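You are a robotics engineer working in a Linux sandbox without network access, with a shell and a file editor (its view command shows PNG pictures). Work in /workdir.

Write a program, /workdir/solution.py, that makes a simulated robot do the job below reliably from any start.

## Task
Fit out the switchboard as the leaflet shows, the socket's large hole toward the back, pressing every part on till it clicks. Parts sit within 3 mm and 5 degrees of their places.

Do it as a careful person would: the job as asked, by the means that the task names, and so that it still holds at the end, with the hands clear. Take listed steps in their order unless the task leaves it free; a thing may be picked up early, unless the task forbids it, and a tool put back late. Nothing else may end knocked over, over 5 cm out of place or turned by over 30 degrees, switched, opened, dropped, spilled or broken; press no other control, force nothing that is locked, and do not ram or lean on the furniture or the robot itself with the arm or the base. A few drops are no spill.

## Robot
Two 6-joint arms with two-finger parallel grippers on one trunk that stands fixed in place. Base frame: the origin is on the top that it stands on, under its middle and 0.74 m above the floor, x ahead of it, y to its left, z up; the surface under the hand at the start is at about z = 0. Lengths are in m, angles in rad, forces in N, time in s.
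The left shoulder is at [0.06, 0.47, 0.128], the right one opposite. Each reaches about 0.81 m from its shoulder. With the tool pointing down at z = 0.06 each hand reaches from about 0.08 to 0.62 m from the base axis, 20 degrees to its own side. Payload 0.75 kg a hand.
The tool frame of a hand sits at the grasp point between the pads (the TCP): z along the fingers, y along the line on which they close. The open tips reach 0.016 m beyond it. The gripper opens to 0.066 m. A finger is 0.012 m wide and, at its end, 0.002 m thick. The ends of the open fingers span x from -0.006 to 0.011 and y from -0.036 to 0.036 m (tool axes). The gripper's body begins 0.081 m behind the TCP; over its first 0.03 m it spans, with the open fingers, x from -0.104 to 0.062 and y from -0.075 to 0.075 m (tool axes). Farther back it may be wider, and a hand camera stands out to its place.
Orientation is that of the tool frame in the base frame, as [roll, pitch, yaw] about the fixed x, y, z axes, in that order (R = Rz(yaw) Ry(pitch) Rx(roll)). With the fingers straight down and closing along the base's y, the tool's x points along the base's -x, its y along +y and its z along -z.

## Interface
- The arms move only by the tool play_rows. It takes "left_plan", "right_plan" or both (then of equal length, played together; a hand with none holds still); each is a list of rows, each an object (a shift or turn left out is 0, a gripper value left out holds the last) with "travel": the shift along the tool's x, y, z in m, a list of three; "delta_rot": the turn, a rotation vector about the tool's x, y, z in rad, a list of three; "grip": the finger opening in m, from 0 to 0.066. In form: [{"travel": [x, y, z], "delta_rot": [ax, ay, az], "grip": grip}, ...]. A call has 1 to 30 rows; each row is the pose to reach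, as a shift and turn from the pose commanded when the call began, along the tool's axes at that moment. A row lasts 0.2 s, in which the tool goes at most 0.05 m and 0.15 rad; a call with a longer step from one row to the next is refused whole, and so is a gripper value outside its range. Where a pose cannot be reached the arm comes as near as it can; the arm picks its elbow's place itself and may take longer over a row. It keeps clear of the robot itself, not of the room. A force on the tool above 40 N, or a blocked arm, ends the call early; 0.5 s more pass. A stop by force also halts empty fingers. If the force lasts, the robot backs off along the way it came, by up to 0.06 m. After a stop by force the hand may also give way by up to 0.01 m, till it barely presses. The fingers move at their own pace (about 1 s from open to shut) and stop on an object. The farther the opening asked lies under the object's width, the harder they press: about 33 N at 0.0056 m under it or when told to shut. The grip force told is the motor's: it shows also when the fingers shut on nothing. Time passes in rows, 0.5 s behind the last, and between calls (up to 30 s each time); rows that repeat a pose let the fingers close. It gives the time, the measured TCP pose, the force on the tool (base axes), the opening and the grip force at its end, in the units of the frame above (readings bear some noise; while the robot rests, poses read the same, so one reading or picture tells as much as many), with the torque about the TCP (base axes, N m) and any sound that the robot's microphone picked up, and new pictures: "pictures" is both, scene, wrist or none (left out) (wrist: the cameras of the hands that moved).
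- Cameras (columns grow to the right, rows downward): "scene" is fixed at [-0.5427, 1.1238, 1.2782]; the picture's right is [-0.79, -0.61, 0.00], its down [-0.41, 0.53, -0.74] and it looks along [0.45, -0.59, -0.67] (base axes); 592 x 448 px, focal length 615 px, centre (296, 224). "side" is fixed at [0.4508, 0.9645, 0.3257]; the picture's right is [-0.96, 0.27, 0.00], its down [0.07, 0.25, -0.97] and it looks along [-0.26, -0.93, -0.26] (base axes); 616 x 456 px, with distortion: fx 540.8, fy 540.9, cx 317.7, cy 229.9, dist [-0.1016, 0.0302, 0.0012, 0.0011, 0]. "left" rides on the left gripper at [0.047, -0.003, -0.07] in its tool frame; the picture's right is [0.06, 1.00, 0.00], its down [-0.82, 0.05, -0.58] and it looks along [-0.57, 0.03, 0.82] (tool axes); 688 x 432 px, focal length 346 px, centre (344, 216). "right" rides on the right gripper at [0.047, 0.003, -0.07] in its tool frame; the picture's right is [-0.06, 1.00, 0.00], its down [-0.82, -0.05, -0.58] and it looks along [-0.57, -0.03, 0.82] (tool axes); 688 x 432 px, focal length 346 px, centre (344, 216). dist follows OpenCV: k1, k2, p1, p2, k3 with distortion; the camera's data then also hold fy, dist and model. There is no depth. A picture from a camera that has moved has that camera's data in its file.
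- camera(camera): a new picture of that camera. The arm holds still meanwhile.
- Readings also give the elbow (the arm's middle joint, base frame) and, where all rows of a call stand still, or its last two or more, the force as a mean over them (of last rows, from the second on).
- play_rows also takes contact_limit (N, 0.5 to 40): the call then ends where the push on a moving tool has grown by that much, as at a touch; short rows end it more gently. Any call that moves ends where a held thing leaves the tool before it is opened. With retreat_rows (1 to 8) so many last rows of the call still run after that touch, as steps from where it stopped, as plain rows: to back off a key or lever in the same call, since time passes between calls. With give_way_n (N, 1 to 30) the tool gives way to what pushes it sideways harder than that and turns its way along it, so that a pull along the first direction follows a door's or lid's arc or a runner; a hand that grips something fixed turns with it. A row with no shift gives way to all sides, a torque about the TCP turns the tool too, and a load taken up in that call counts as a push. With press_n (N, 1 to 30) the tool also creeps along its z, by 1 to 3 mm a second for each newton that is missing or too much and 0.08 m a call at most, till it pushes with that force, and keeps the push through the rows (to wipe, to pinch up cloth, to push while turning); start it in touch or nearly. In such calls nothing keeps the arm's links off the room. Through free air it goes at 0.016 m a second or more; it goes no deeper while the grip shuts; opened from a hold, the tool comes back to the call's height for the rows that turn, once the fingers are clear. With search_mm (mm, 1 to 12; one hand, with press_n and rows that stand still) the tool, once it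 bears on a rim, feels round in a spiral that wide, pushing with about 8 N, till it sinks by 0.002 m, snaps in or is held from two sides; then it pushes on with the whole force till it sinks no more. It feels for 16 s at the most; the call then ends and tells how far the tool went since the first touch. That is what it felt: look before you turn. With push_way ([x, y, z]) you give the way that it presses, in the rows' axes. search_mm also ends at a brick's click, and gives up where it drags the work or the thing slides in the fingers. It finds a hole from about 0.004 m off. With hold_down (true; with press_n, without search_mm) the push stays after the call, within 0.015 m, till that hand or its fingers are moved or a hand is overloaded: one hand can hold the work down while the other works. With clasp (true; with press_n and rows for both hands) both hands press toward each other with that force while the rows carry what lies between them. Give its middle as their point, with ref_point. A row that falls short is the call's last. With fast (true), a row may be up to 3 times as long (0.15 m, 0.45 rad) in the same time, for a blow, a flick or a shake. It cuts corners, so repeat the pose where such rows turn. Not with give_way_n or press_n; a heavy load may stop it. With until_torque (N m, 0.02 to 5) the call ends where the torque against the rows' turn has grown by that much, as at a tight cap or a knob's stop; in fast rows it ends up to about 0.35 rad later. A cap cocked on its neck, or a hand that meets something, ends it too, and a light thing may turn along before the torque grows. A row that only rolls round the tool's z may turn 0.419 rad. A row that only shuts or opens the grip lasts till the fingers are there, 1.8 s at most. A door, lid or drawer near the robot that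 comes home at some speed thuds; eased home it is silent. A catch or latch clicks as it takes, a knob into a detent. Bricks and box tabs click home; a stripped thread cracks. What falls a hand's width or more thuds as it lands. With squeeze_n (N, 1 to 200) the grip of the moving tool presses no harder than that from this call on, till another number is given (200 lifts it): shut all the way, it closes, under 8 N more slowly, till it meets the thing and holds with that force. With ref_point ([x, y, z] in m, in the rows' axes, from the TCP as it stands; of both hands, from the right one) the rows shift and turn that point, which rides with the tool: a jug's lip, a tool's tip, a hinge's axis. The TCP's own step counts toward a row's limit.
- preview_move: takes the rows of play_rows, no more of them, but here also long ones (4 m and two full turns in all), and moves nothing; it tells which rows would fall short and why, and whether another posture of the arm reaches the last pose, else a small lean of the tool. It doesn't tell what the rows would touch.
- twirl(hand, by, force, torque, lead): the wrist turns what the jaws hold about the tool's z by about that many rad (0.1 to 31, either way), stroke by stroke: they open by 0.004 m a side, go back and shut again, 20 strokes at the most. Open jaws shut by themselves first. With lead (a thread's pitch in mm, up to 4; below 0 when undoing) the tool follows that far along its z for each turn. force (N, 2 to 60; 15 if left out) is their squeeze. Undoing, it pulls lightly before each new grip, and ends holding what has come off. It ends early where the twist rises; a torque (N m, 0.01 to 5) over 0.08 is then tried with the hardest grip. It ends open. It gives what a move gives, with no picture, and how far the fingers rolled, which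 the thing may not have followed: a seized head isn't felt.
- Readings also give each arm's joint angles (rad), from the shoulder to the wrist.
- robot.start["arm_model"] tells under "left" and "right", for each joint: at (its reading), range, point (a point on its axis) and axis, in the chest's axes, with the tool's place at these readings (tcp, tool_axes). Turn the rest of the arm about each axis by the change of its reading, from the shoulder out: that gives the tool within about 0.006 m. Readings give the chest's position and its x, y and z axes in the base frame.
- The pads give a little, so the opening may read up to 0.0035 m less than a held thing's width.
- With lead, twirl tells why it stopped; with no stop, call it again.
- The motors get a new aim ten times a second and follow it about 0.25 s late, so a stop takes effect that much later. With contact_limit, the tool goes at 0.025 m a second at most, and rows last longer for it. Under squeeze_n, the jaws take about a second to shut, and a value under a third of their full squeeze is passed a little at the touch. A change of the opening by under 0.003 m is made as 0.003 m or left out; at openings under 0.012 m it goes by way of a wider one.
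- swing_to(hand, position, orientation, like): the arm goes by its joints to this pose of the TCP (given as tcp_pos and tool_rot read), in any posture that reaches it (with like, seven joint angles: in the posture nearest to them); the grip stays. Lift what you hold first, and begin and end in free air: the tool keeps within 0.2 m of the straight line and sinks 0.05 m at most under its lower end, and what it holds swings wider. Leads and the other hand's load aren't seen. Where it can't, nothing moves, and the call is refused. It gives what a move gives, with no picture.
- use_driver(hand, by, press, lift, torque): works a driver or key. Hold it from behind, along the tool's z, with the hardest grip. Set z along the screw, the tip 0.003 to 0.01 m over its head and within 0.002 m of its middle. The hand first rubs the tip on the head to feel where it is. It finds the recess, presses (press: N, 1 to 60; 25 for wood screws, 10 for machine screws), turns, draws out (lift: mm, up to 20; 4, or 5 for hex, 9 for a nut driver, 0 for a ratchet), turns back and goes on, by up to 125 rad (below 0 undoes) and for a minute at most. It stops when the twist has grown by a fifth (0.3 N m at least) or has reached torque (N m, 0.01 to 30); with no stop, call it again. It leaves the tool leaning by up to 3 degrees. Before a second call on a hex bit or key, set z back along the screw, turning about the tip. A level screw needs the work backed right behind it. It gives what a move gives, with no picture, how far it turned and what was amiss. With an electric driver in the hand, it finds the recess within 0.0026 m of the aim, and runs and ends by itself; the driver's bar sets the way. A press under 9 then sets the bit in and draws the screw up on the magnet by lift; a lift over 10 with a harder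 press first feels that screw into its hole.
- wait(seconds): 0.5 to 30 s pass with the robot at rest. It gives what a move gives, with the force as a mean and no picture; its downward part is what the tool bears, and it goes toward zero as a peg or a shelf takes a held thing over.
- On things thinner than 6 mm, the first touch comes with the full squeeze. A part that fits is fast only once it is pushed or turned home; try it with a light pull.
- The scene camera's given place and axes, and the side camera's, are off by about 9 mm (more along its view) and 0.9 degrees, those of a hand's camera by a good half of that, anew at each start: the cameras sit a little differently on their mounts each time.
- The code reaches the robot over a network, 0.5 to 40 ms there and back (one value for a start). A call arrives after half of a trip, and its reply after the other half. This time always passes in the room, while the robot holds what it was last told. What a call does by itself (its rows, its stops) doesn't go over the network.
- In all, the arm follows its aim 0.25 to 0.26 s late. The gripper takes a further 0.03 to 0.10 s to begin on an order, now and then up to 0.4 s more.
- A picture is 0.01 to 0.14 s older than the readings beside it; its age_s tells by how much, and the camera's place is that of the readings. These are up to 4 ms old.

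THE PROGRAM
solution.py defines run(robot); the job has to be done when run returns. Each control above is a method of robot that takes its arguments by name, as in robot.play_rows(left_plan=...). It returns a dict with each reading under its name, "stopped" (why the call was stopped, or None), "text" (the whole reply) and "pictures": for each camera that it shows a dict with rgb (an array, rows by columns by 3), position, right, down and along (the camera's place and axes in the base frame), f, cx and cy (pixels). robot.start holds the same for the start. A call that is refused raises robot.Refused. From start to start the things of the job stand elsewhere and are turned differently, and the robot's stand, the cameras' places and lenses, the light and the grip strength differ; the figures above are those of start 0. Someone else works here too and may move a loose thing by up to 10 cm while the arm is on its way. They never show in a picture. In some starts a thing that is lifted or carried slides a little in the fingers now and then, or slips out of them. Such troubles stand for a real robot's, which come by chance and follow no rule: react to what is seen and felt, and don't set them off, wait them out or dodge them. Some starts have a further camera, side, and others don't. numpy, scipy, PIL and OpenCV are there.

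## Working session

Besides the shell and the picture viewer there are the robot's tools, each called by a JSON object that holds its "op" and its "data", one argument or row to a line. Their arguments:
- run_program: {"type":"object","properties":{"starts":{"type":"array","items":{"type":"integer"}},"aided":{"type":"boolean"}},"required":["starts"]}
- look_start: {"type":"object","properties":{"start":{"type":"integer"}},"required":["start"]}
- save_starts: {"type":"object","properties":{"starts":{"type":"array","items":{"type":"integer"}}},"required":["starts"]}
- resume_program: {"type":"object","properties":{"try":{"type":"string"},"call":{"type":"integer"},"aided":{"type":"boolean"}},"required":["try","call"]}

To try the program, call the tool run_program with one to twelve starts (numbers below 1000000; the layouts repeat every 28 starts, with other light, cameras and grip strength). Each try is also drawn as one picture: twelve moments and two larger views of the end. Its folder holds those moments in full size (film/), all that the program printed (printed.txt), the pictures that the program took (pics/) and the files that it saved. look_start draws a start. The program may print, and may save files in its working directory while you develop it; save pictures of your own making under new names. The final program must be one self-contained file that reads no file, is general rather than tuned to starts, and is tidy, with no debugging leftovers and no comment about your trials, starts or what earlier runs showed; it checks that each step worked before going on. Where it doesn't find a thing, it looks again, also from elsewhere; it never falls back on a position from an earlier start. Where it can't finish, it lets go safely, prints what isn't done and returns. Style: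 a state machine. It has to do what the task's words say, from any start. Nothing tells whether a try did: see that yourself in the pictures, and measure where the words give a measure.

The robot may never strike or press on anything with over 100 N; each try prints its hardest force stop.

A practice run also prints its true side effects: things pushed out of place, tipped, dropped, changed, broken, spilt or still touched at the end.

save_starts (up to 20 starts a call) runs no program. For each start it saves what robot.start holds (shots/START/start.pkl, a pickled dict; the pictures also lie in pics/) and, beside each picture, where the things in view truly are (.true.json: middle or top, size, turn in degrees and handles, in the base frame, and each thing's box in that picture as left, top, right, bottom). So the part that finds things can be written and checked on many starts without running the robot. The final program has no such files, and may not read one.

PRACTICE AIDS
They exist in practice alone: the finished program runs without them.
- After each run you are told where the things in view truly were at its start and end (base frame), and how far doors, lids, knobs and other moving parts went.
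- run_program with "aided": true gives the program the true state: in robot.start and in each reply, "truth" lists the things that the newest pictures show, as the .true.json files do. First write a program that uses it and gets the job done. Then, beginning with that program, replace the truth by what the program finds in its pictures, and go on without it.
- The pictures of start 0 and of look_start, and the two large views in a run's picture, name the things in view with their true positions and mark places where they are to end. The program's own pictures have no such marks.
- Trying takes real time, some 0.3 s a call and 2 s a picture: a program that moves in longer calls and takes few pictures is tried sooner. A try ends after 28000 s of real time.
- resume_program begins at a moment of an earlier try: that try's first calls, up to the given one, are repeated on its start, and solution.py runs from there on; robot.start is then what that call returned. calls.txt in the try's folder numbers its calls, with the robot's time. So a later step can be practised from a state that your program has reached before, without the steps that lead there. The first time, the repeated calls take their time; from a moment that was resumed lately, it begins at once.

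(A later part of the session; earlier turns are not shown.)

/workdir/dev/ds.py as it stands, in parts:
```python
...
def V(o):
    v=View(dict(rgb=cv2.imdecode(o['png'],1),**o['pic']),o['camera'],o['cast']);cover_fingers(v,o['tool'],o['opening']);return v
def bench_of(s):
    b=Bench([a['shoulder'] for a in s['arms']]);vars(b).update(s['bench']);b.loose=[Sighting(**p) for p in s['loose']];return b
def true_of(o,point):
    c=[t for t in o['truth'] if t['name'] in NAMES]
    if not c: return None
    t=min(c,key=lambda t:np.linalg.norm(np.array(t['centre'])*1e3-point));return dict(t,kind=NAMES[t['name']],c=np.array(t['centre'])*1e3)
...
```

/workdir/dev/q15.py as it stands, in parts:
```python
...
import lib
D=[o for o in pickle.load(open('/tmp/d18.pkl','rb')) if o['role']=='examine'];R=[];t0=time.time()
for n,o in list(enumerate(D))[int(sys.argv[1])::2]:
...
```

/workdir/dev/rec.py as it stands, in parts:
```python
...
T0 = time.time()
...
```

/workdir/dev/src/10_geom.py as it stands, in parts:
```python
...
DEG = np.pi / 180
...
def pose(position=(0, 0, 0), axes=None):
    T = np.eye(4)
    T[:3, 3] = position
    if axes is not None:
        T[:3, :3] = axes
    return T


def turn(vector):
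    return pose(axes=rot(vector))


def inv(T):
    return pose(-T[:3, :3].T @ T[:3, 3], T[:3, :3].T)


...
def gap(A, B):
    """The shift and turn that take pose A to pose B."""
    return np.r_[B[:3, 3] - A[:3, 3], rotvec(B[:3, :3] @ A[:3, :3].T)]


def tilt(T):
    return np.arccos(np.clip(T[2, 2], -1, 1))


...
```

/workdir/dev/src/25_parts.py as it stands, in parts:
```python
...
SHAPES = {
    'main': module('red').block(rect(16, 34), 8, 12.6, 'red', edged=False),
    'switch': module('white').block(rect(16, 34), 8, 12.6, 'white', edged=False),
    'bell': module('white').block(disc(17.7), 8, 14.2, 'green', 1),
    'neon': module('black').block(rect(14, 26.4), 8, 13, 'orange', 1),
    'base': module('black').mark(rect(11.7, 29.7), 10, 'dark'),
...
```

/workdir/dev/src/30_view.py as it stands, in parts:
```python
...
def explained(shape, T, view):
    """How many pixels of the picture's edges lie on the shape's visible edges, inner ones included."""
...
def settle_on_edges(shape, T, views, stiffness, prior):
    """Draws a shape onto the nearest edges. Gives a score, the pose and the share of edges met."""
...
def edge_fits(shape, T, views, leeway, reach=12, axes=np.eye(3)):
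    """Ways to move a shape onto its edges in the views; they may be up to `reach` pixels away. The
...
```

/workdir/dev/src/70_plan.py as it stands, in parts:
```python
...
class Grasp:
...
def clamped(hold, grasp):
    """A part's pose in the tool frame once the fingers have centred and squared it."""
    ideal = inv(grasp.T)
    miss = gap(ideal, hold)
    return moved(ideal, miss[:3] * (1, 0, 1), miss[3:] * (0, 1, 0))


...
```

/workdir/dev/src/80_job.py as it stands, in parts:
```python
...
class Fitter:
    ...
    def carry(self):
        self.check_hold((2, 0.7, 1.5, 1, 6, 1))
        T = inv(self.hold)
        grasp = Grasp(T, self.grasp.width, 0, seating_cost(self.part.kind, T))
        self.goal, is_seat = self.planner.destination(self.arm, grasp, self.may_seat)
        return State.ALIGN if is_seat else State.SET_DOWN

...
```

View /tmp/a.png

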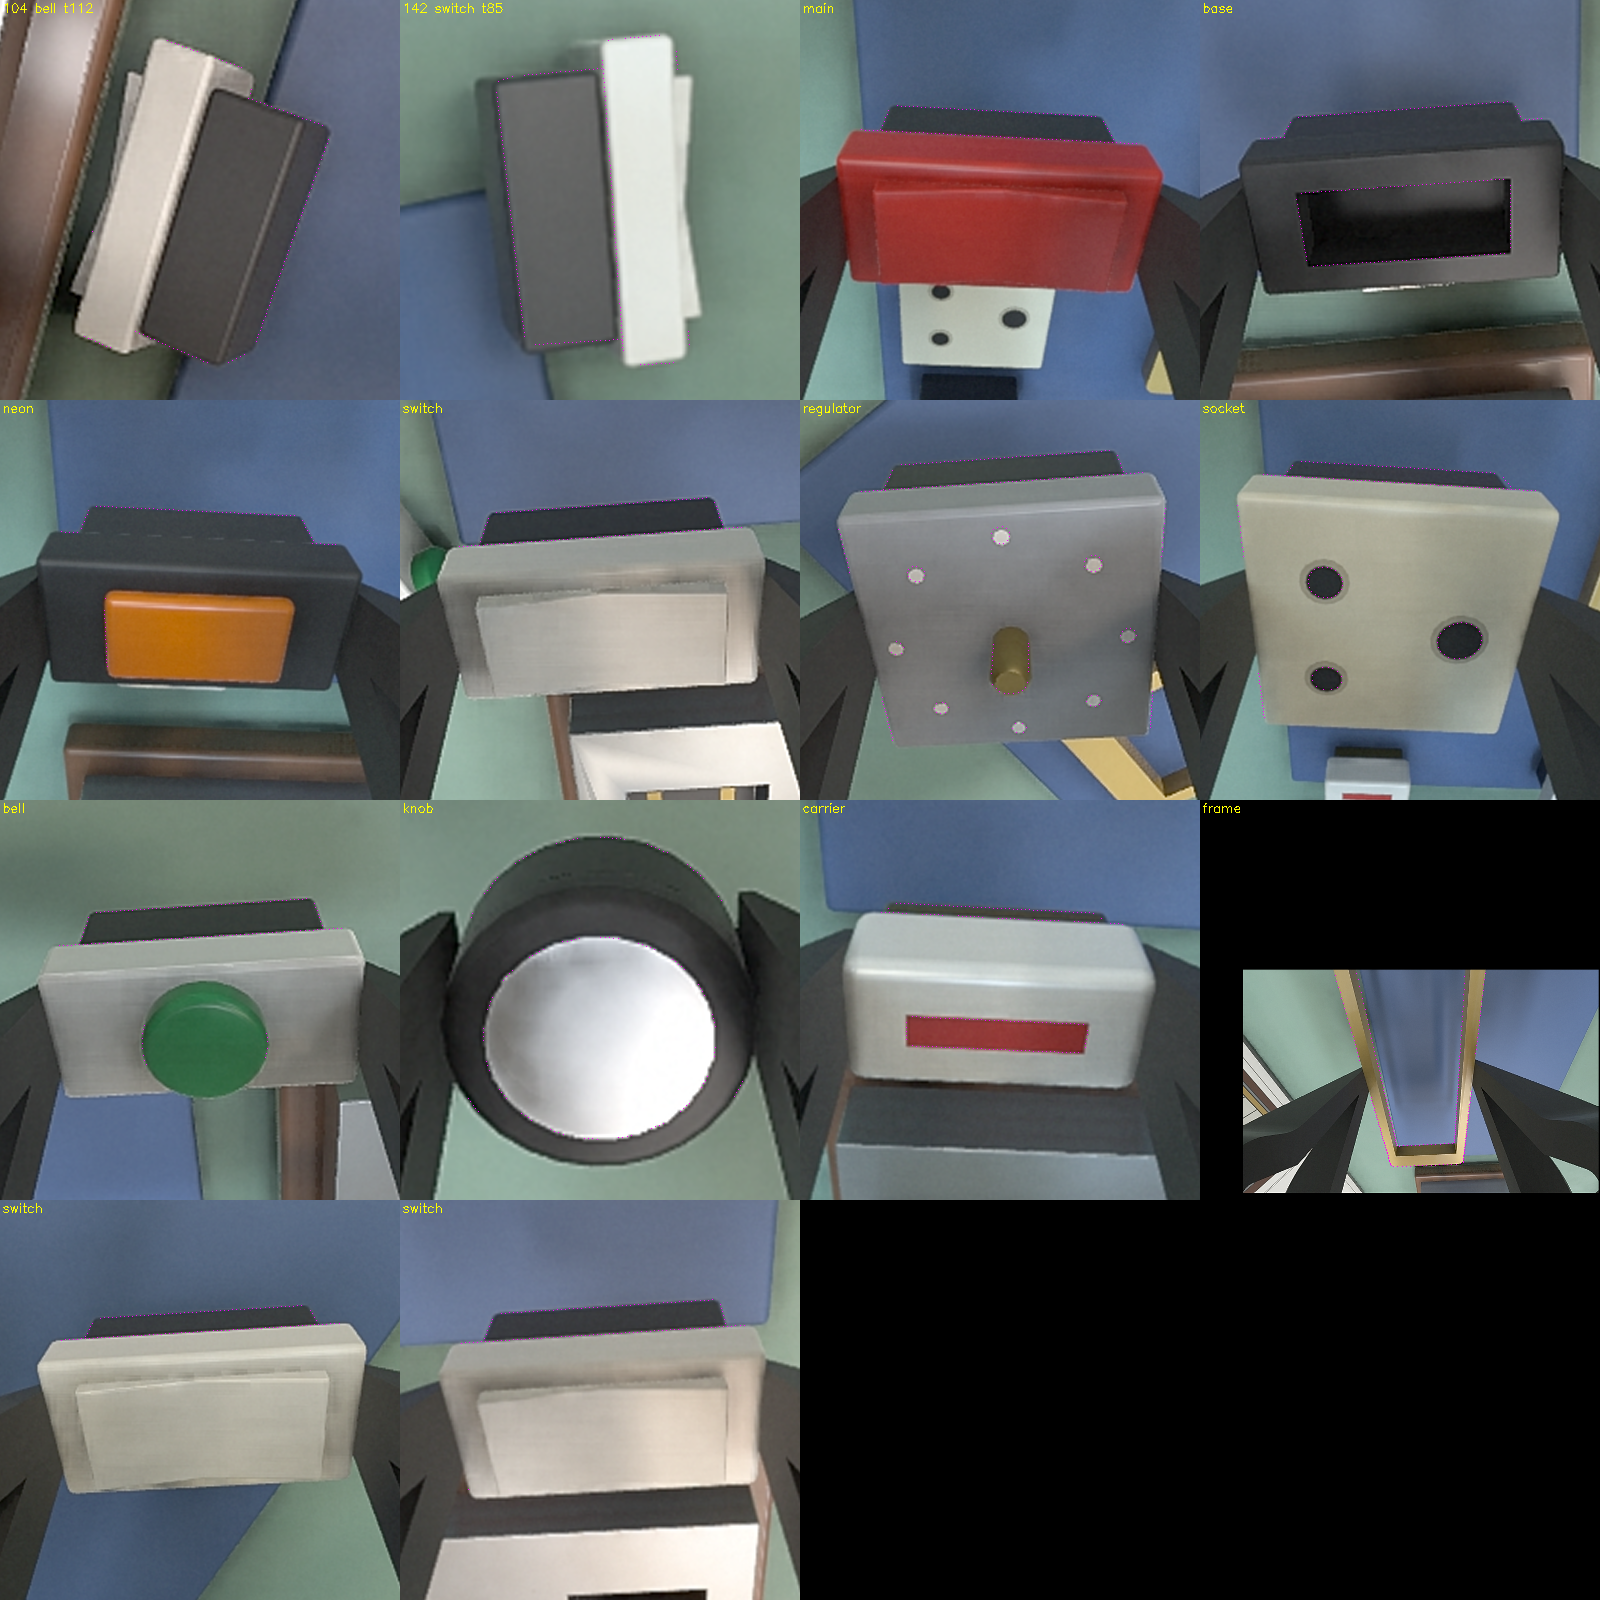

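```bash
cd /workdir/dev; cat > q16.py <<'E'
from ds import *
D=[o for o in pickle.load(open('/tmp/d18.pkl','rb')) if o['role']=='hold_CARRY'];U=np.array([1,1,1,57.3,57.3,57.3])
for n,o in list(enumerate(D)):
    s=o['s'];k=s['part']['kind'];H=s['f']['hold'];S=SHAPES[k];G=Grasp(**s['grasp']);H=clamped(H,G);T0=o['tool']@H
    t=true_of(o,carry(T0,S.middle))
    if t is None or t['kind']!=k or tilt(T0)>.5 or t['tilt']>30: continue
    v=V(o);R=o['tool'][:3,:3];F=[];c=carry(T0,Z*4)
    for a in range(-18,19,6):
        T=pose(c)@turn(R[:,1]*a*DEG)@pose(-c)@T0
        for sc,T,met in edge_fits(S,T,[v],(2,.7,1.5,1.5,2,1.5),14,R)[::2]: F.append((explained(S,T,v)*met,met,T))
    e,met,T=max(F,key=lambda f:f[0]);d=gap(H,inv(o['tool'])@T)*U
    old=tilt(o['tool']@o['s2']['f']['hold'])/DEG if o['s2']['f']['hold'] is not None else -1
    print(o['run'][4:],o['call'],o['hand'][0],k.ljust(9),np.round(d,1),'met %.2f e %.0f tilt %.1f old %.1f true %d'%(met,e,tilt(T)/DEG,old,t['tilt']),'<<<'*int(abs(tilt(T)/DEG-t['tilt'])>2))
E
time python3 q16.py
```

```text
start2 76 l main      [-0.1  0.   0.2 -0.1 -0.4 -0. ] met 0.95 e 416 tilt 0.3 old 0.3 true 0 
start2 145 r base      [ 0.2 -0.  -0.6  0.5 -0.3 -0.1] met 0.94 e 482 tilt 0.7 old 0.8 true 0 
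start2 175 l neon      [-0.7  0.  -0.9  0.1  0.2 -0.3] met 0.97 e 743 tilt 0.5 old 0.2 true 0 
start2 206 r switch    [-0.3  0.  -0.4  0.3 -0.4 -0. ] met 0.99 e 452 tilt 0.8 old 0.9 true 0 
start2 235 r regulator [-0.4  0.1 -0.3 -0.6 -0.1 -0.1] met 0.89 e 805 tilt 0.7 old 1.1 true 0 
start2 270 l socket    [-0.3  0.4 -1.3 -1.6 -0.6 -0.3] met 0.87 e 773 tilt 1.3 old 1.4 true 0 
start2 287 l socket    [-0.3  0.3 -0.6 -1.3 -0.8 -0.1] met 0.89 e 830 tilt 1.0 old 1.1 true 0 
start2 350 l switch    [-0.3  0.  -0.8 -0.1 -0.6 -0.1] met 0.98 e 426 tilt 0.4 old 0.4 true 0 
start2 378 l switch    [-0.9 -0.1  0.3  0.1 -0.5 -0.1] met 0.98 e 504 tilt 0.7 old 0.7 true 0 
start2 431 r switch    [-0.9 -0.  -0.5  0.3 -0.6  0.1] met 0.99 e 416 tilt 0.7 old 0.8 true 0 
start2 502 r bell      [-0.3  0.  -0.3  0.2 -0.5  0.3] met 0.99 e 537 tilt 0.5 old 0.7 true 0 
start2 575 r knob      [-1.   0.  -1.8  0.1  0.9  0. ] met 0.99 e 540 tilt 1.0 old 1.3 true 0 
start2 604 l carrier   [ 0.2 -0.1 -1.1 -0.1 -1.3 -0. ] met 0.98 e 456 tilt 1.5 old 1.3 true 0 
start2 633 r frame     [-0.4 -0.   0.1  0.2 -0.1  0.1] met 0.93 e 2116 tilt 0.3 old 0.3 true 0 
start2 667 l frame     [-0.7  0.   0.   0.1  0.2 -0.2] met 0.91 e 2183 tilt 0.3 old 0.3 true 0 
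start4 76 l main      [ 1.6 -0.4  0.2  1.1 -5.9 -0.2] met 0.92 e 474 tilt 1.9 old 2.4 true 0 
start4 95 l main      [-0.9  0.  -0.9 -0.1 -5.9  0. ] met 0.91 e 541 tilt 4.9 old 5.1 true 5 
start4 112 l main      [-1.   0.3 -1.5 -0.7 17.2  0.2] met 0.90 e 437 tilt 1.2 old 1.8 true 0 
start4 137 l main      [ 0.1 -0.5 -0.1  2.  11.7 -0.1] met 0.87 e 354 tilt 1.8 old 2.6 true 0 
start4 156 l main      [ -2.1  -0.1  -1.1   0.2 -27.9  -2.1] met 0.91 e 198 tilt 27.3 old 2.5 true 11 <<<
start4 162 l main      [-3.   0.9 -1.5  0.9  5.1 -2.6] met 0.55 e 204 tilt 7.9 old 5.4 true 1 <<<
start4 168 l main      [-2.9  1.4 -2.8  2.1  1.4 -3.1] met 0.82 e 208 tilt 5.0 old 4.1 true 1 <<<
start4 174 l main      [-0.4  1.5 -0.7  1.1  5.8 -3.1] met 0.64 e 216 tilt 8.1 old 3.8 true 1 <<<
start4 179 l main      [-0.2  1.1 -1.8  1.2  5.9 -2.7] met 0.63 e 218 tilt 8.1 old 2.6 true 2 <<<
start4 185 l main      [-0.1  0.9 -1.8  1.1  5.8 -2.2] met 0.63 e 178 tilt 8.7 old 3.4 true 3 <<<
start4 191 l main      [-0.8  0.6 -2.2  0.8 11.9 -2.3] met 0.65 e 156 tilt 13.8 old 3.6 true 4 <<<
start4 196 l main      [-0.2  0.8 -1.8  0.9  5.8 -2.2] met 0.57 e 190 tilt 8.1 old 2.5 true 2 <<<
start4 201 l main      [-1.   1.6  0.   1.6  5.6 -3. ] met 0.67 e 258 tilt 7.2 old 1.6 true 1 <<<
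start4 206 l main      [-0.5  1.1 -0.1  0.7  5.4 -2.2] met 0.61 e 187 tilt 7.6 old 1.2 true 2 <<<
start8 87 l main      [-0.8 -0.1  0.3  0.2  1.6  0.1] met 0.97 e 473 tilt 0.9 old 0.9 true 0 
start8 116 r base      [-0.1  0.  -1.4 -0.1 -0.3  0. ] met 0.79 e 607 tilt 0.0 old 0.1 true 0 
start8 204 l neon      [-0.4 -0.  -0.1  0.3  1.  -0.1] met 0.95 e 679 tilt 0.1 old 0.1 true 0 
start8 341 r switch    [ 0.2 -0.1  0.2  0.3  8.8  0. ] met 0.97 e 643 tilt 0.1 old 0.3 true 0 
start8 366 r switch    [ 0.8  0.  -1.4 -0.1  0.8  0.1] met 0.82 e 444 tilt 0.5 old 2.6 true 0 
start8 434 l switch    [ 2.3 -0.1 -0.9  0.7 -2.5 -0.2] met 0.95 e 587 tilt 4.7 old 4.9 true 0 <<<
start8 461 l switch    [ 0.4 -1.1 -0.4  1.2 15.9 -0.4] met 0.87 e 496 tilt 14.6 old 0.3 true 3 <<<
start21 95 l main      [ 1.   0.2 -1.  -0.8 13.9 -0.1] met 0.98 e 506 tilt 1.0 old 1.2 true 0 
start21 129 r base      [-0.4 -0.1 -0.8  0.6 -0.3 -0.1] met 0.94 e 584 tilt 0.6 old 0.5 true 0 
start21 194 l neon      [-0.7  0.  -0.7 -0.1  0.2 -0.1] met 0.97 e 620 tilt 0.6 old 0.5 true 0 
start21 231 r switch    [-0.4 -0.1  0.8  0.2  3.7 -0.1] met 0.99 e 463 tilt 0.8 old 0.9 true 0 
start15 114 l main      [-1.  -0.8  0.4  0.8 -0.5 -1.3] met 0.90 e 422 tilt 8.6 old 8.7 true 0 <<<
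start15 131 l main      [-1.6  1.2  0.3  2.8  2.3 -7. ] met 0.74 e 271 tilt 1.8 old 1.7 true 17 <<<
start15 148 l main      [-0.1  0.  -0.  -0.1  0.3 -0. ] met 0.98 e 462 tilt 0.5 old 0.6 true 0 
start15 177 r base      [-0.6 -0.1 -1.2  0.3 -0.4 -0. ] met 0.94 e 505 tilt 1.0 old 1.1 true 0 
start15 251 l neon      [-0.9  0.  -1.1 -0.2 -0.1  0.1] met 0.98 e 701 tilt 0.6 old 0.6 true 0 
start15 292 r switch    [-0.5 -0.   0.2 -0.1  6.5  0. ] met 0.98 e 483 tilt 1.3 old 1.4 true 0 
start15 323 r regulator [ -3.1  -0.2  -1.3   1.7 -17.3  -0.2] met 0.80 e 492 tilt 17.7 old 17.1 true 18 
start15 342 r regulator [-0.3 -0.  -0.8  0.2 -0.9  0.2] met 0.83 e 627 tilt 0.9 old 1.0 true 0 
start15 372 l socket    [-0.9  0.1 -0.5 -0.4 -0.5  0.2] met 0.86 e 809 tilt 0.7 old 0.7 true 0 
start15 529 l switch    [ 1.6 -0.5  0.8  0.9 -0.6 -1.3] met 0.92 e 437 tilt 9.4 old 9.6 true 0 <<<
start15 589 l switch    [-0.8  0.4 -0.   3.4  5.5 -6.7] met 0.79 e 340 tilt 4.3 old 4.3 true 15 <<<
start15 834 r switch    [-0.6 -0.1 -0.8  0.3 -0.4 -0.1] met 0.98 e 420 tilt 0.9 old 1.0 true 0 
start15 972 l switch    [ 3.4  0.2  1.1  0.7  4.7 -1.6] met 0.52 e 233 tilt 5.5 old 2.8 true 11 <<<
start15 1059 l switch    [-0.5 -0.  -0.6 -0.1 -0.5  0.3] met 0.99 e 498 tilt 0.6 old 0.7 true 0 
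start1 108 r base      [ 0.6 -0.  -1.4  0.3 -0.  -0. ] met 0.88 e 573 tilt 0.5 old 0.5 true 0 
start1 139 l neon      [-0.7  0.  -1.1  0.3 -0.4  0.1] met 0.97 e 633 tilt 0.3 old 0.4 true 0 
start1 257 r switch    [-0.7 -0.1  0.4 -0.1 -0.4  0.1] met 0.97 e 549 tilt 0.4 old 0.4 true 0 
start1 289 r regulator [-0.  -0.  -0.9 -0.2  0.6  0.1] met 0.77 e 640 tilt 1.2 old 1.4 true 0 
start1 319 l socket    [-0.   0.3 -1.2 -1.1 -0.6  0. ] met 0.92 e 734 tilt 1.4 old 1.3 true 0 
start1 382 l switch    [ 0.3  1.4 -1.1 -2.3 -0.5  1.2] met 0.91 e 381 tilt 6.4 old 7.3 true 0 <<<
start10 113 l main      [-0.   0.1 -0.4 -0.7 -0.3  1.6] met 0.84 e 393 tilt 10.0 old 10.1 true 0 <<<
start10 131 l main      [-0.5  0.1 -0.5 -2.1  2.2  5.8] met 0.75 e 308 tilt 1.9 old 1.9 true 16 <<<
start10 148 l main      [-0.2  0.2 -1.1 -0.5  3.8  0.3] met 0.89 e 467 tilt 1.1 old 1.4 true 0 
start10 177 r base      [-2.3  0.5  3.5  0.3 -9.1 -0.2] met 0.70 e 387 tilt 8.6 old 8.7 true 0 <<<
start10 201 r base      [ 2.1 -0.  -4.3  0.3  4.5  0. ] met 0.85 e 612 tilt 6.2 old 5.9 true 6 
start10 220 l base      [ 0.4  0.  -2.2  0.1 -0.4  0. ] met 0.89 e 486 tilt 0.7 old 0.7 true 0 
start10 248 l neon      [-0.5  0.  -0.5 -0.  -0.1  0.1] met 0.94 e 600 tilt 0.1 old 0.1 true 0 
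start10 285 r switch    [-0.2 -0.3  0.8 -0.2  2.5  0.4] met 0.98 e 573 tilt 0.7 old 0.8 true 0 
start10 319 r regulator [-0.3 -0.  -0.1 -0.2  0.8 -0.4] met 0.70 e 525 tilt 1.1 old 0.9 true 0 
start10 352 l socket    [-1.   0.1  0.1 -0.1 -1.  -0.2] met 0.80 e 759 tilt 0.9 old 1.0 true 0 
start10 415 l switch    [-0.7 -0.   0.4  0.1 -0.5 -0.2] met 0.96 e 578 tilt 0.9 old 1.0 true 0 
real	0m28.916s
user	0m53.837s
sys	0m0.385s
```

```bash
cd /workdir/dev; cat > q17.py <<'E'
from ds import *
D=pickle.load(open('/tmp/d18.pkl','rb'));U=np.array([1,1,1,57.3,57.3,57.3])
def first(v,o,S,H):
    R=o['tool'][:3,:3];T0=o['tool']@H;F=[];c=carry(T0,Z*4)
    for a in (-12,0,12):
        T=pose(c)@turn(R[:,1]*a*DEG)@pose(-c)@T0
        for sc,T,met in edge_fits(S,T,[v],(2,.4,1.5,.25,4,.25),14,R): F.append((explained(S,T,v)*met,met,T))
    return max(F,key=lambda f:f[0])
out=[];ref=None
for o in D:
    s=o['s'];k=s['part']['kind'];S=SHAPES[k]
    if o['role']=='hold_CARRY':
        ref=None;H=clamped(s['f']['hold'],Grasp(**s['grasp']));T0=o['tool']@H;t=true_of(o,carry(T0,S.middle))
        if t is None or t['kind']!=k or t['tilt']>2 or tilt(T0)>.5: continue
        e,met,T=first(V(o),o,S,H)
        if tilt(T)<2*DEG: ref=(inv(o['tool'])@T,o,e,met);cnt=0
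    elif o['role'] in('hold_ALIGN','hold_INSERT') and ref:
        cnt+=1
        if cnt<=6: out.append((ref,o,cnt))
pickle.dump(out,open('/tmp/later.pkl','wb'));print(len(out))
for (H,o0,e0,m0),o,cnt in out:
    s=o['s'];k=s['part']['kind'];S=SHAPES[k];v=V(o);b=bench_of(s);v.screens=[(b.board,b.box)];R=o['tool'][:3,:3];T0=o['tool']@H
    _,T1,m1=settle_on_edges(S,T0,[v],np.diag(1/np.array([.03,.03,.03,.001,.001,.001])**2),T0);e1=explained(S,T0,v)
    e,met,T=first(v,o,S,H);t=true_of(o,carry(T0,S.middle))
    d=gap(H,inv(o['tool'])@T)*U
    if cnt>2 or abs(d).max()>.8 or m1<.75: print(o['run'][4:],o['call'],cnt,k.ljust(9),np.round(d,1),'first %.2f %.0f same %.2f %.0f best %.2f gain %.2f'%(m0,e0,m1,e1*m1,met,e/(e1*m1)),'tilt %.1f %.1f true %d'%(tilt(T0)/DEG,tilt(T)/DEG,t['tilt']))
E
time python3 q17.py
```

```text
98
start2 178 1 neon      [-0.4 -0.2  1.  -0.   0.8 -0. ] first 0.96 741 same 0.94 433 best 0.90 gain 1.63 tilt 0.4 1.0 true 0
start2 180 2 neon      [-0.4 -0.2  1.   0.   0.9 -0. ] first 0.96 741 same 0.94 447 best 0.87 gain 1.53 tilt 0.2 0.7 true 1
start2 209 1 switch    [-0.1 -0.   0.3  0.   0.9 -0. ] first 0.99 432 same 0.88 415 best 0.98 gain 1.09 tilt 0.3 1.1 true 1
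start2 211 2 switch    [-0.1  0.   0.3  0.   0.9 -0. ] first 0.99 432 same 0.92 475 best 0.97 gain 1.02 tilt 0.5 0.7 true 1
start2 245 3 regulator [ 0.2  0.   0.2 -0.1  1.9  0.1] first 0.88 781 same 0.60 378 best 0.83 gain 1.89 tilt 1.2 1.7 true 2
start2 352 1 switch    [ 0.  -0.   0.3 -0.   0.8  0. ] first 0.98 412 same 0.80 447 best 0.93 gain 1.22 tilt 0.2 0.8 true 1
start2 354 2 switch    [-0.2  0.   0.7  0.   1.  -0. ] first 0.98 412 same 0.74 407 best 0.95 gain 1.41 tilt 0.8 0.5 true 0
start2 382 2 switch    [-0.2  0.   0.7  0.   1.  -0. ] first 0.97 493 same 0.79 420 best 0.95 gain 1.35 tilt 0.8 0.3 true 0
start2 435 2 switch    [-0.  -0.   0.2  0.   0.9 -0. ] first 0.99 408 same 0.85 335 best 0.98 gain 1.28 tilt 0.6 0.3 true 0
start2 441 3 switch    [-0.  -0.   0.2  0.   0.9 -0. ] first 0.99 408 same 0.85 323 best 0.95 gain 1.25 tilt 1.0 0.3 true 0
start2 512 3 bell      [ 0.  -0.   0.2  0.   1.2  0. ] first 0.99 530 same 0.78 347 best 0.99 gain 1.39 tilt 1.0 0.7 true 1
start2 518 4 bell      [ 0.  -0.   0.2  0.   1.2  0.1] first 0.99 530 same 0.79 352 best 0.97 gain 1.36 tilt 1.4 0.2 true 0
start2 607 1 carrier   [ 0.5  0.1 -1.6 -0.  -2.7  0.1] first 0.98 456 same 0.95 341 best 0.94 gain 1.13 tilt 0.8 3.2 true 1
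start2 615 3 carrier   [ 0.   0.   0.2 -0.   1.   0. ] first 0.98 456 same 0.87 312 best 0.89 gain 1.04 tilt 0.5 1.1 true 1
start2 621 4 carrier   [ 0.  -0.   0.2 -0.   1.   0. ] first 0.98 456 same 0.86 311 best 0.85 gain 0.99 tilt 0.8 0.2 true 1
start2 627 5 carrier   [ 0.   0.   0.2 -0.   1.   0. ] first 0.98 456 same 0.86 316 best 0.89 gain 1.04 tilt 0.6 0.4 true 1
start2 633 6 carrier   [-0.  -0.   0.2 -0.   1.   0. ] first 0.98 456 same 0.87 323 best 0.85 gain 0.97 tilt 0.9 0.2 true 0
start8 119 1 base      [ 0.   0.   1.5 -0.  -1.9  0.1] first 0.79 612 same 0.28 135 best 0.86 gain 4.90 tilt 0.2 2.0 true 2
start8 121 2 base      [ 1.4  0.2  0.4 -0.1  2.6  0.1] first 0.79 612 same 0.30 146 best 0.72 gain 4.61 tilt 2.0 4.6 true 1
start8 209 2 neon      [ 0.1 -0.   4.1 -0.1  1.2  0. ] first 0.95 683 same 0.14 44 best 0.88 gain 12.72 tilt 0.3 1.0 true 0
start8 352 3 switch    [ 0.   0.  -0.  -0.   0.2  0. ] first 0.97 634 same 0.88 461 best 0.89 gain 1.02 tilt 0.2 0.1 true 0
start21 99 2 main      [ 0.   0.   0.2 -0.   0.9  0. ] first 0.98 502 same 0.78 439 best 0.95 gain 1.26 tilt 1.2 0.6 true 0
start21 105 3 main      [ 0.   0.   0.4 -0.   1.4 -0. ] first 0.98 502 same 0.73 393 best 0.91 gain 1.33 tilt 0.9 0.7 true 1
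start21 134 2 base      [ 2.9 -0.3 -3.7  0.   6.1 -0.1] first 0.93 576 same 0.90 577 best 0.77 gain 1.02 tilt 0.6 5.7 true 0
start21 205 3 neon      [-0.  -0.   0.1 -0.   0.7 -0. ] first 0.97 624 same 0.94 547 best 0.93 gain 1.16 tilt 0.6 0.2 true 1
start21 233 1 switch    [-0.2 -0.1  0.9  0.   0.9 -0. ] first 0.99 441 same 0.87 376 best 0.95 gain 1.26 tilt 0.1 1.0 true 1
start21 235 2 switch    [-0.2 -0.1  0.8  0.   0.9  0. ] first 0.99 441 same 0.79 363 best 0.93 gain 1.23 tilt 1.0 0.1 true 0
start15 152 2 main      [-0.2  0.   0.8 -0.   0.7  0. ] first 0.98 455 same 0.98 519 best 0.98 gain 1.14 tilt 0.1 0.6 true 0
start15 294 1 switch    [-0.2 -0.   0.7 -0.   1.1  0. ] first 0.98 477 same 0.81 363 best 0.95 gain 1.38 tilt 0.3 0.8 true 1
start15 296 2 switch    [-0.2 -0.   0.7 -0.   1.2  0. ] first 0.98 477 same 0.77 295 best 0.96 gain 1.66 tilt 0.8 0.4 true 1
start15 382 3 socket    [ 0.1 -0.  -0.1 -0.   0.3  0. ] first 0.87 823 same 0.89 839 best 0.90 gain 1.01 tilt 0.7 0.4 true 0
start15 837 1 switch    [-0.1 -0.   0.4  0.   0.9 -0. ] first 0.98 406 same 0.85 374 best 0.96 gain 1.30 tilt 0.3 1.1 true 1
start15 1063 2 switch    [-0.3 -0.   1.  -0.   0.8  0. ] first 0.99 485 same 0.91 432 best 0.99 gain 1.14 tilt 0.6 0.1 true 0
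start15 1069 3 switch    [-0.2  0.   0.7 -0.   0.9  0. ] first 0.99 485 same 0.83 376 best 0.99 gain 1.27 tilt 1.3 0.4 true 0
start1 113 2 base      [ 2.  -0.1 -2.3 -0.   5.  -0.1] first 0.87 564 same 0.88 601 best 0.75 gain 1.04 tilt 0.3 4.8 true 1
start1 142 1 neon      [-0.1 -0.1  0.2  0.   0.9  0.1] first 0.97 644 same 0.92 384 best 0.85 gain 1.29 tilt 0.2 1.0 true 0
start1 144 2 neon      [-0.1 -0.1  0.2  0.1  1.1  0. ] first 0.97 644 same 0.91 442 best 0.91 gain 1.32 tilt 0.8 0.4 true 1
start1 292 1 regulator [-0.1 -0.  -0.1 -0.  -0.4 -0. ] first 0.74 614 same 0.75 700 best 0.77 gain 1.00 tilt 2.3 1.9 true 2
start10 150 1 main      [ 0.   0.   0.2 -0.1  1.2  0.1] first 0.89 460 same 0.63 248 best 0.80 gain 1.64 tilt 0.4 1.6 true 2
start10 152 2 main      [ 0.  -0.   0.2 -0.1  1.3  0.1] first 0.89 460 same 0.59 247 best 0.82 gain 1.69 tilt 1.1 0.7 true 1
start10 222 1 base      [ 0.1 -0.   1.2  0.  -1.4 -0.1] first 0.89 484 same 0.36 161 best 0.79 gain 2.54 tilt 0.1 1.4 true 2
start10 224 2 base      [ 0.  -0.   1.2  0.  -1.6  0. ] first 0.89 484 same 0.31 116 best 0.76 gain 2.79 tilt 1.7 0.4 true 0
start10 322 1 regulator [-0.1 -0.1  0.2 -0.1  0.2  0.1] first 0.72 534 same 0.74 600 best 0.75 gain 1.05 tilt 1.0 1.2 true 0
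start10 324 2 regulator [-0.2 -0.  -0.  -0.  -1.3  0. ] first 0.72 534 same 0.76 621 best 0.78 gain 1.03 tilt 0.8 1.6 true 1
start10 362 3 socket    [ 0.1 -0.  -0.2 -0.   0.   0. ] first 0.80 743 same 0.80 804 best 0.78 gain 0.97 tilt 0.7 0.7 true 0
start10 417 1 switch    [-0.1  0.   0.5 -0.   1.   0. ] first 0.96 571 same 0.85 451 best 0.93 gain 1.12 tilt 0.4 0.9 true 1
start10 419 2 switch    [-0.3  0.   1.1  0.   1.2 -0. ] first 0.96 571 same 0.71 379 best 0.94 gain 1.38 tilt 0.9 0.5 true 1
real	0m40.669s
user	1m13.349s
sys	0m1.489s
```

```bash
cd /workdir; ls dev dev/src; wc -l dev/src/*; ls runs | tail -30
```

```text
dev:
a1.py
a2.py
b1.py
b2.py
b3.py
ba.py
ba2.py
base.py
build.py
c1.py
c2.py
data.py
ds.py
e1.py
e2.py
eng0.py
f1.py
f2.py
geo.py
k1.py
k2.py
kin.py
lib.py
m1.py
m2.py
mont.py
p1.py
p2.py
p3.py
q1.py
q10.py
q11.py
q12.py
q13.py
q14.py
q15.py
q16.py
q17.py
q2.py
q3.py
q4.py
q5.py
q6.py
q7.py
q8.py
q9.py
r.py
rec.py
rect.py
s1.py
s2.py
s3.py
src
t1.py
v1.py
v2.py
v3.py
v4.py
x1.py
x1a.py
x1b.py
x2.py
x3.py
x4.py
x5.py
xh.py

dev/src:
10_geom.py
20_shape.py
25_parts.py
30_view.py
35_search.py
40_model.py
50_arm.py
60_bench.py
70_plan.py
80_job.py
   96 dev/src/10_geom.py
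  100 dev/src/20_shape.py
   61 dev/src/25_parts.py
  268 dev/src/30_view.py
  166 dev/src/35_search.py
  118 dev/src/40_model.py
  189 dev/src/50_arm.py
  134 dev/src/60_bench.py
  135 dev/src/70_plan.py
  457 dev/src/80_job.py
 1724 total
005_start0
005_start15
005_start21
005_start23
005_start3
005_start7
006_start0
006_start3
006_start7
007_start0
007_start7
008_start0
009_start0
010_start0
010_start15
011_start15
012_start0
012_start15
013_start0
013_start7
014_start3
015_start2
016_start2
017_start2
018_start1
018_start10
018_start15
018_start21
018_start4
018_start8
```

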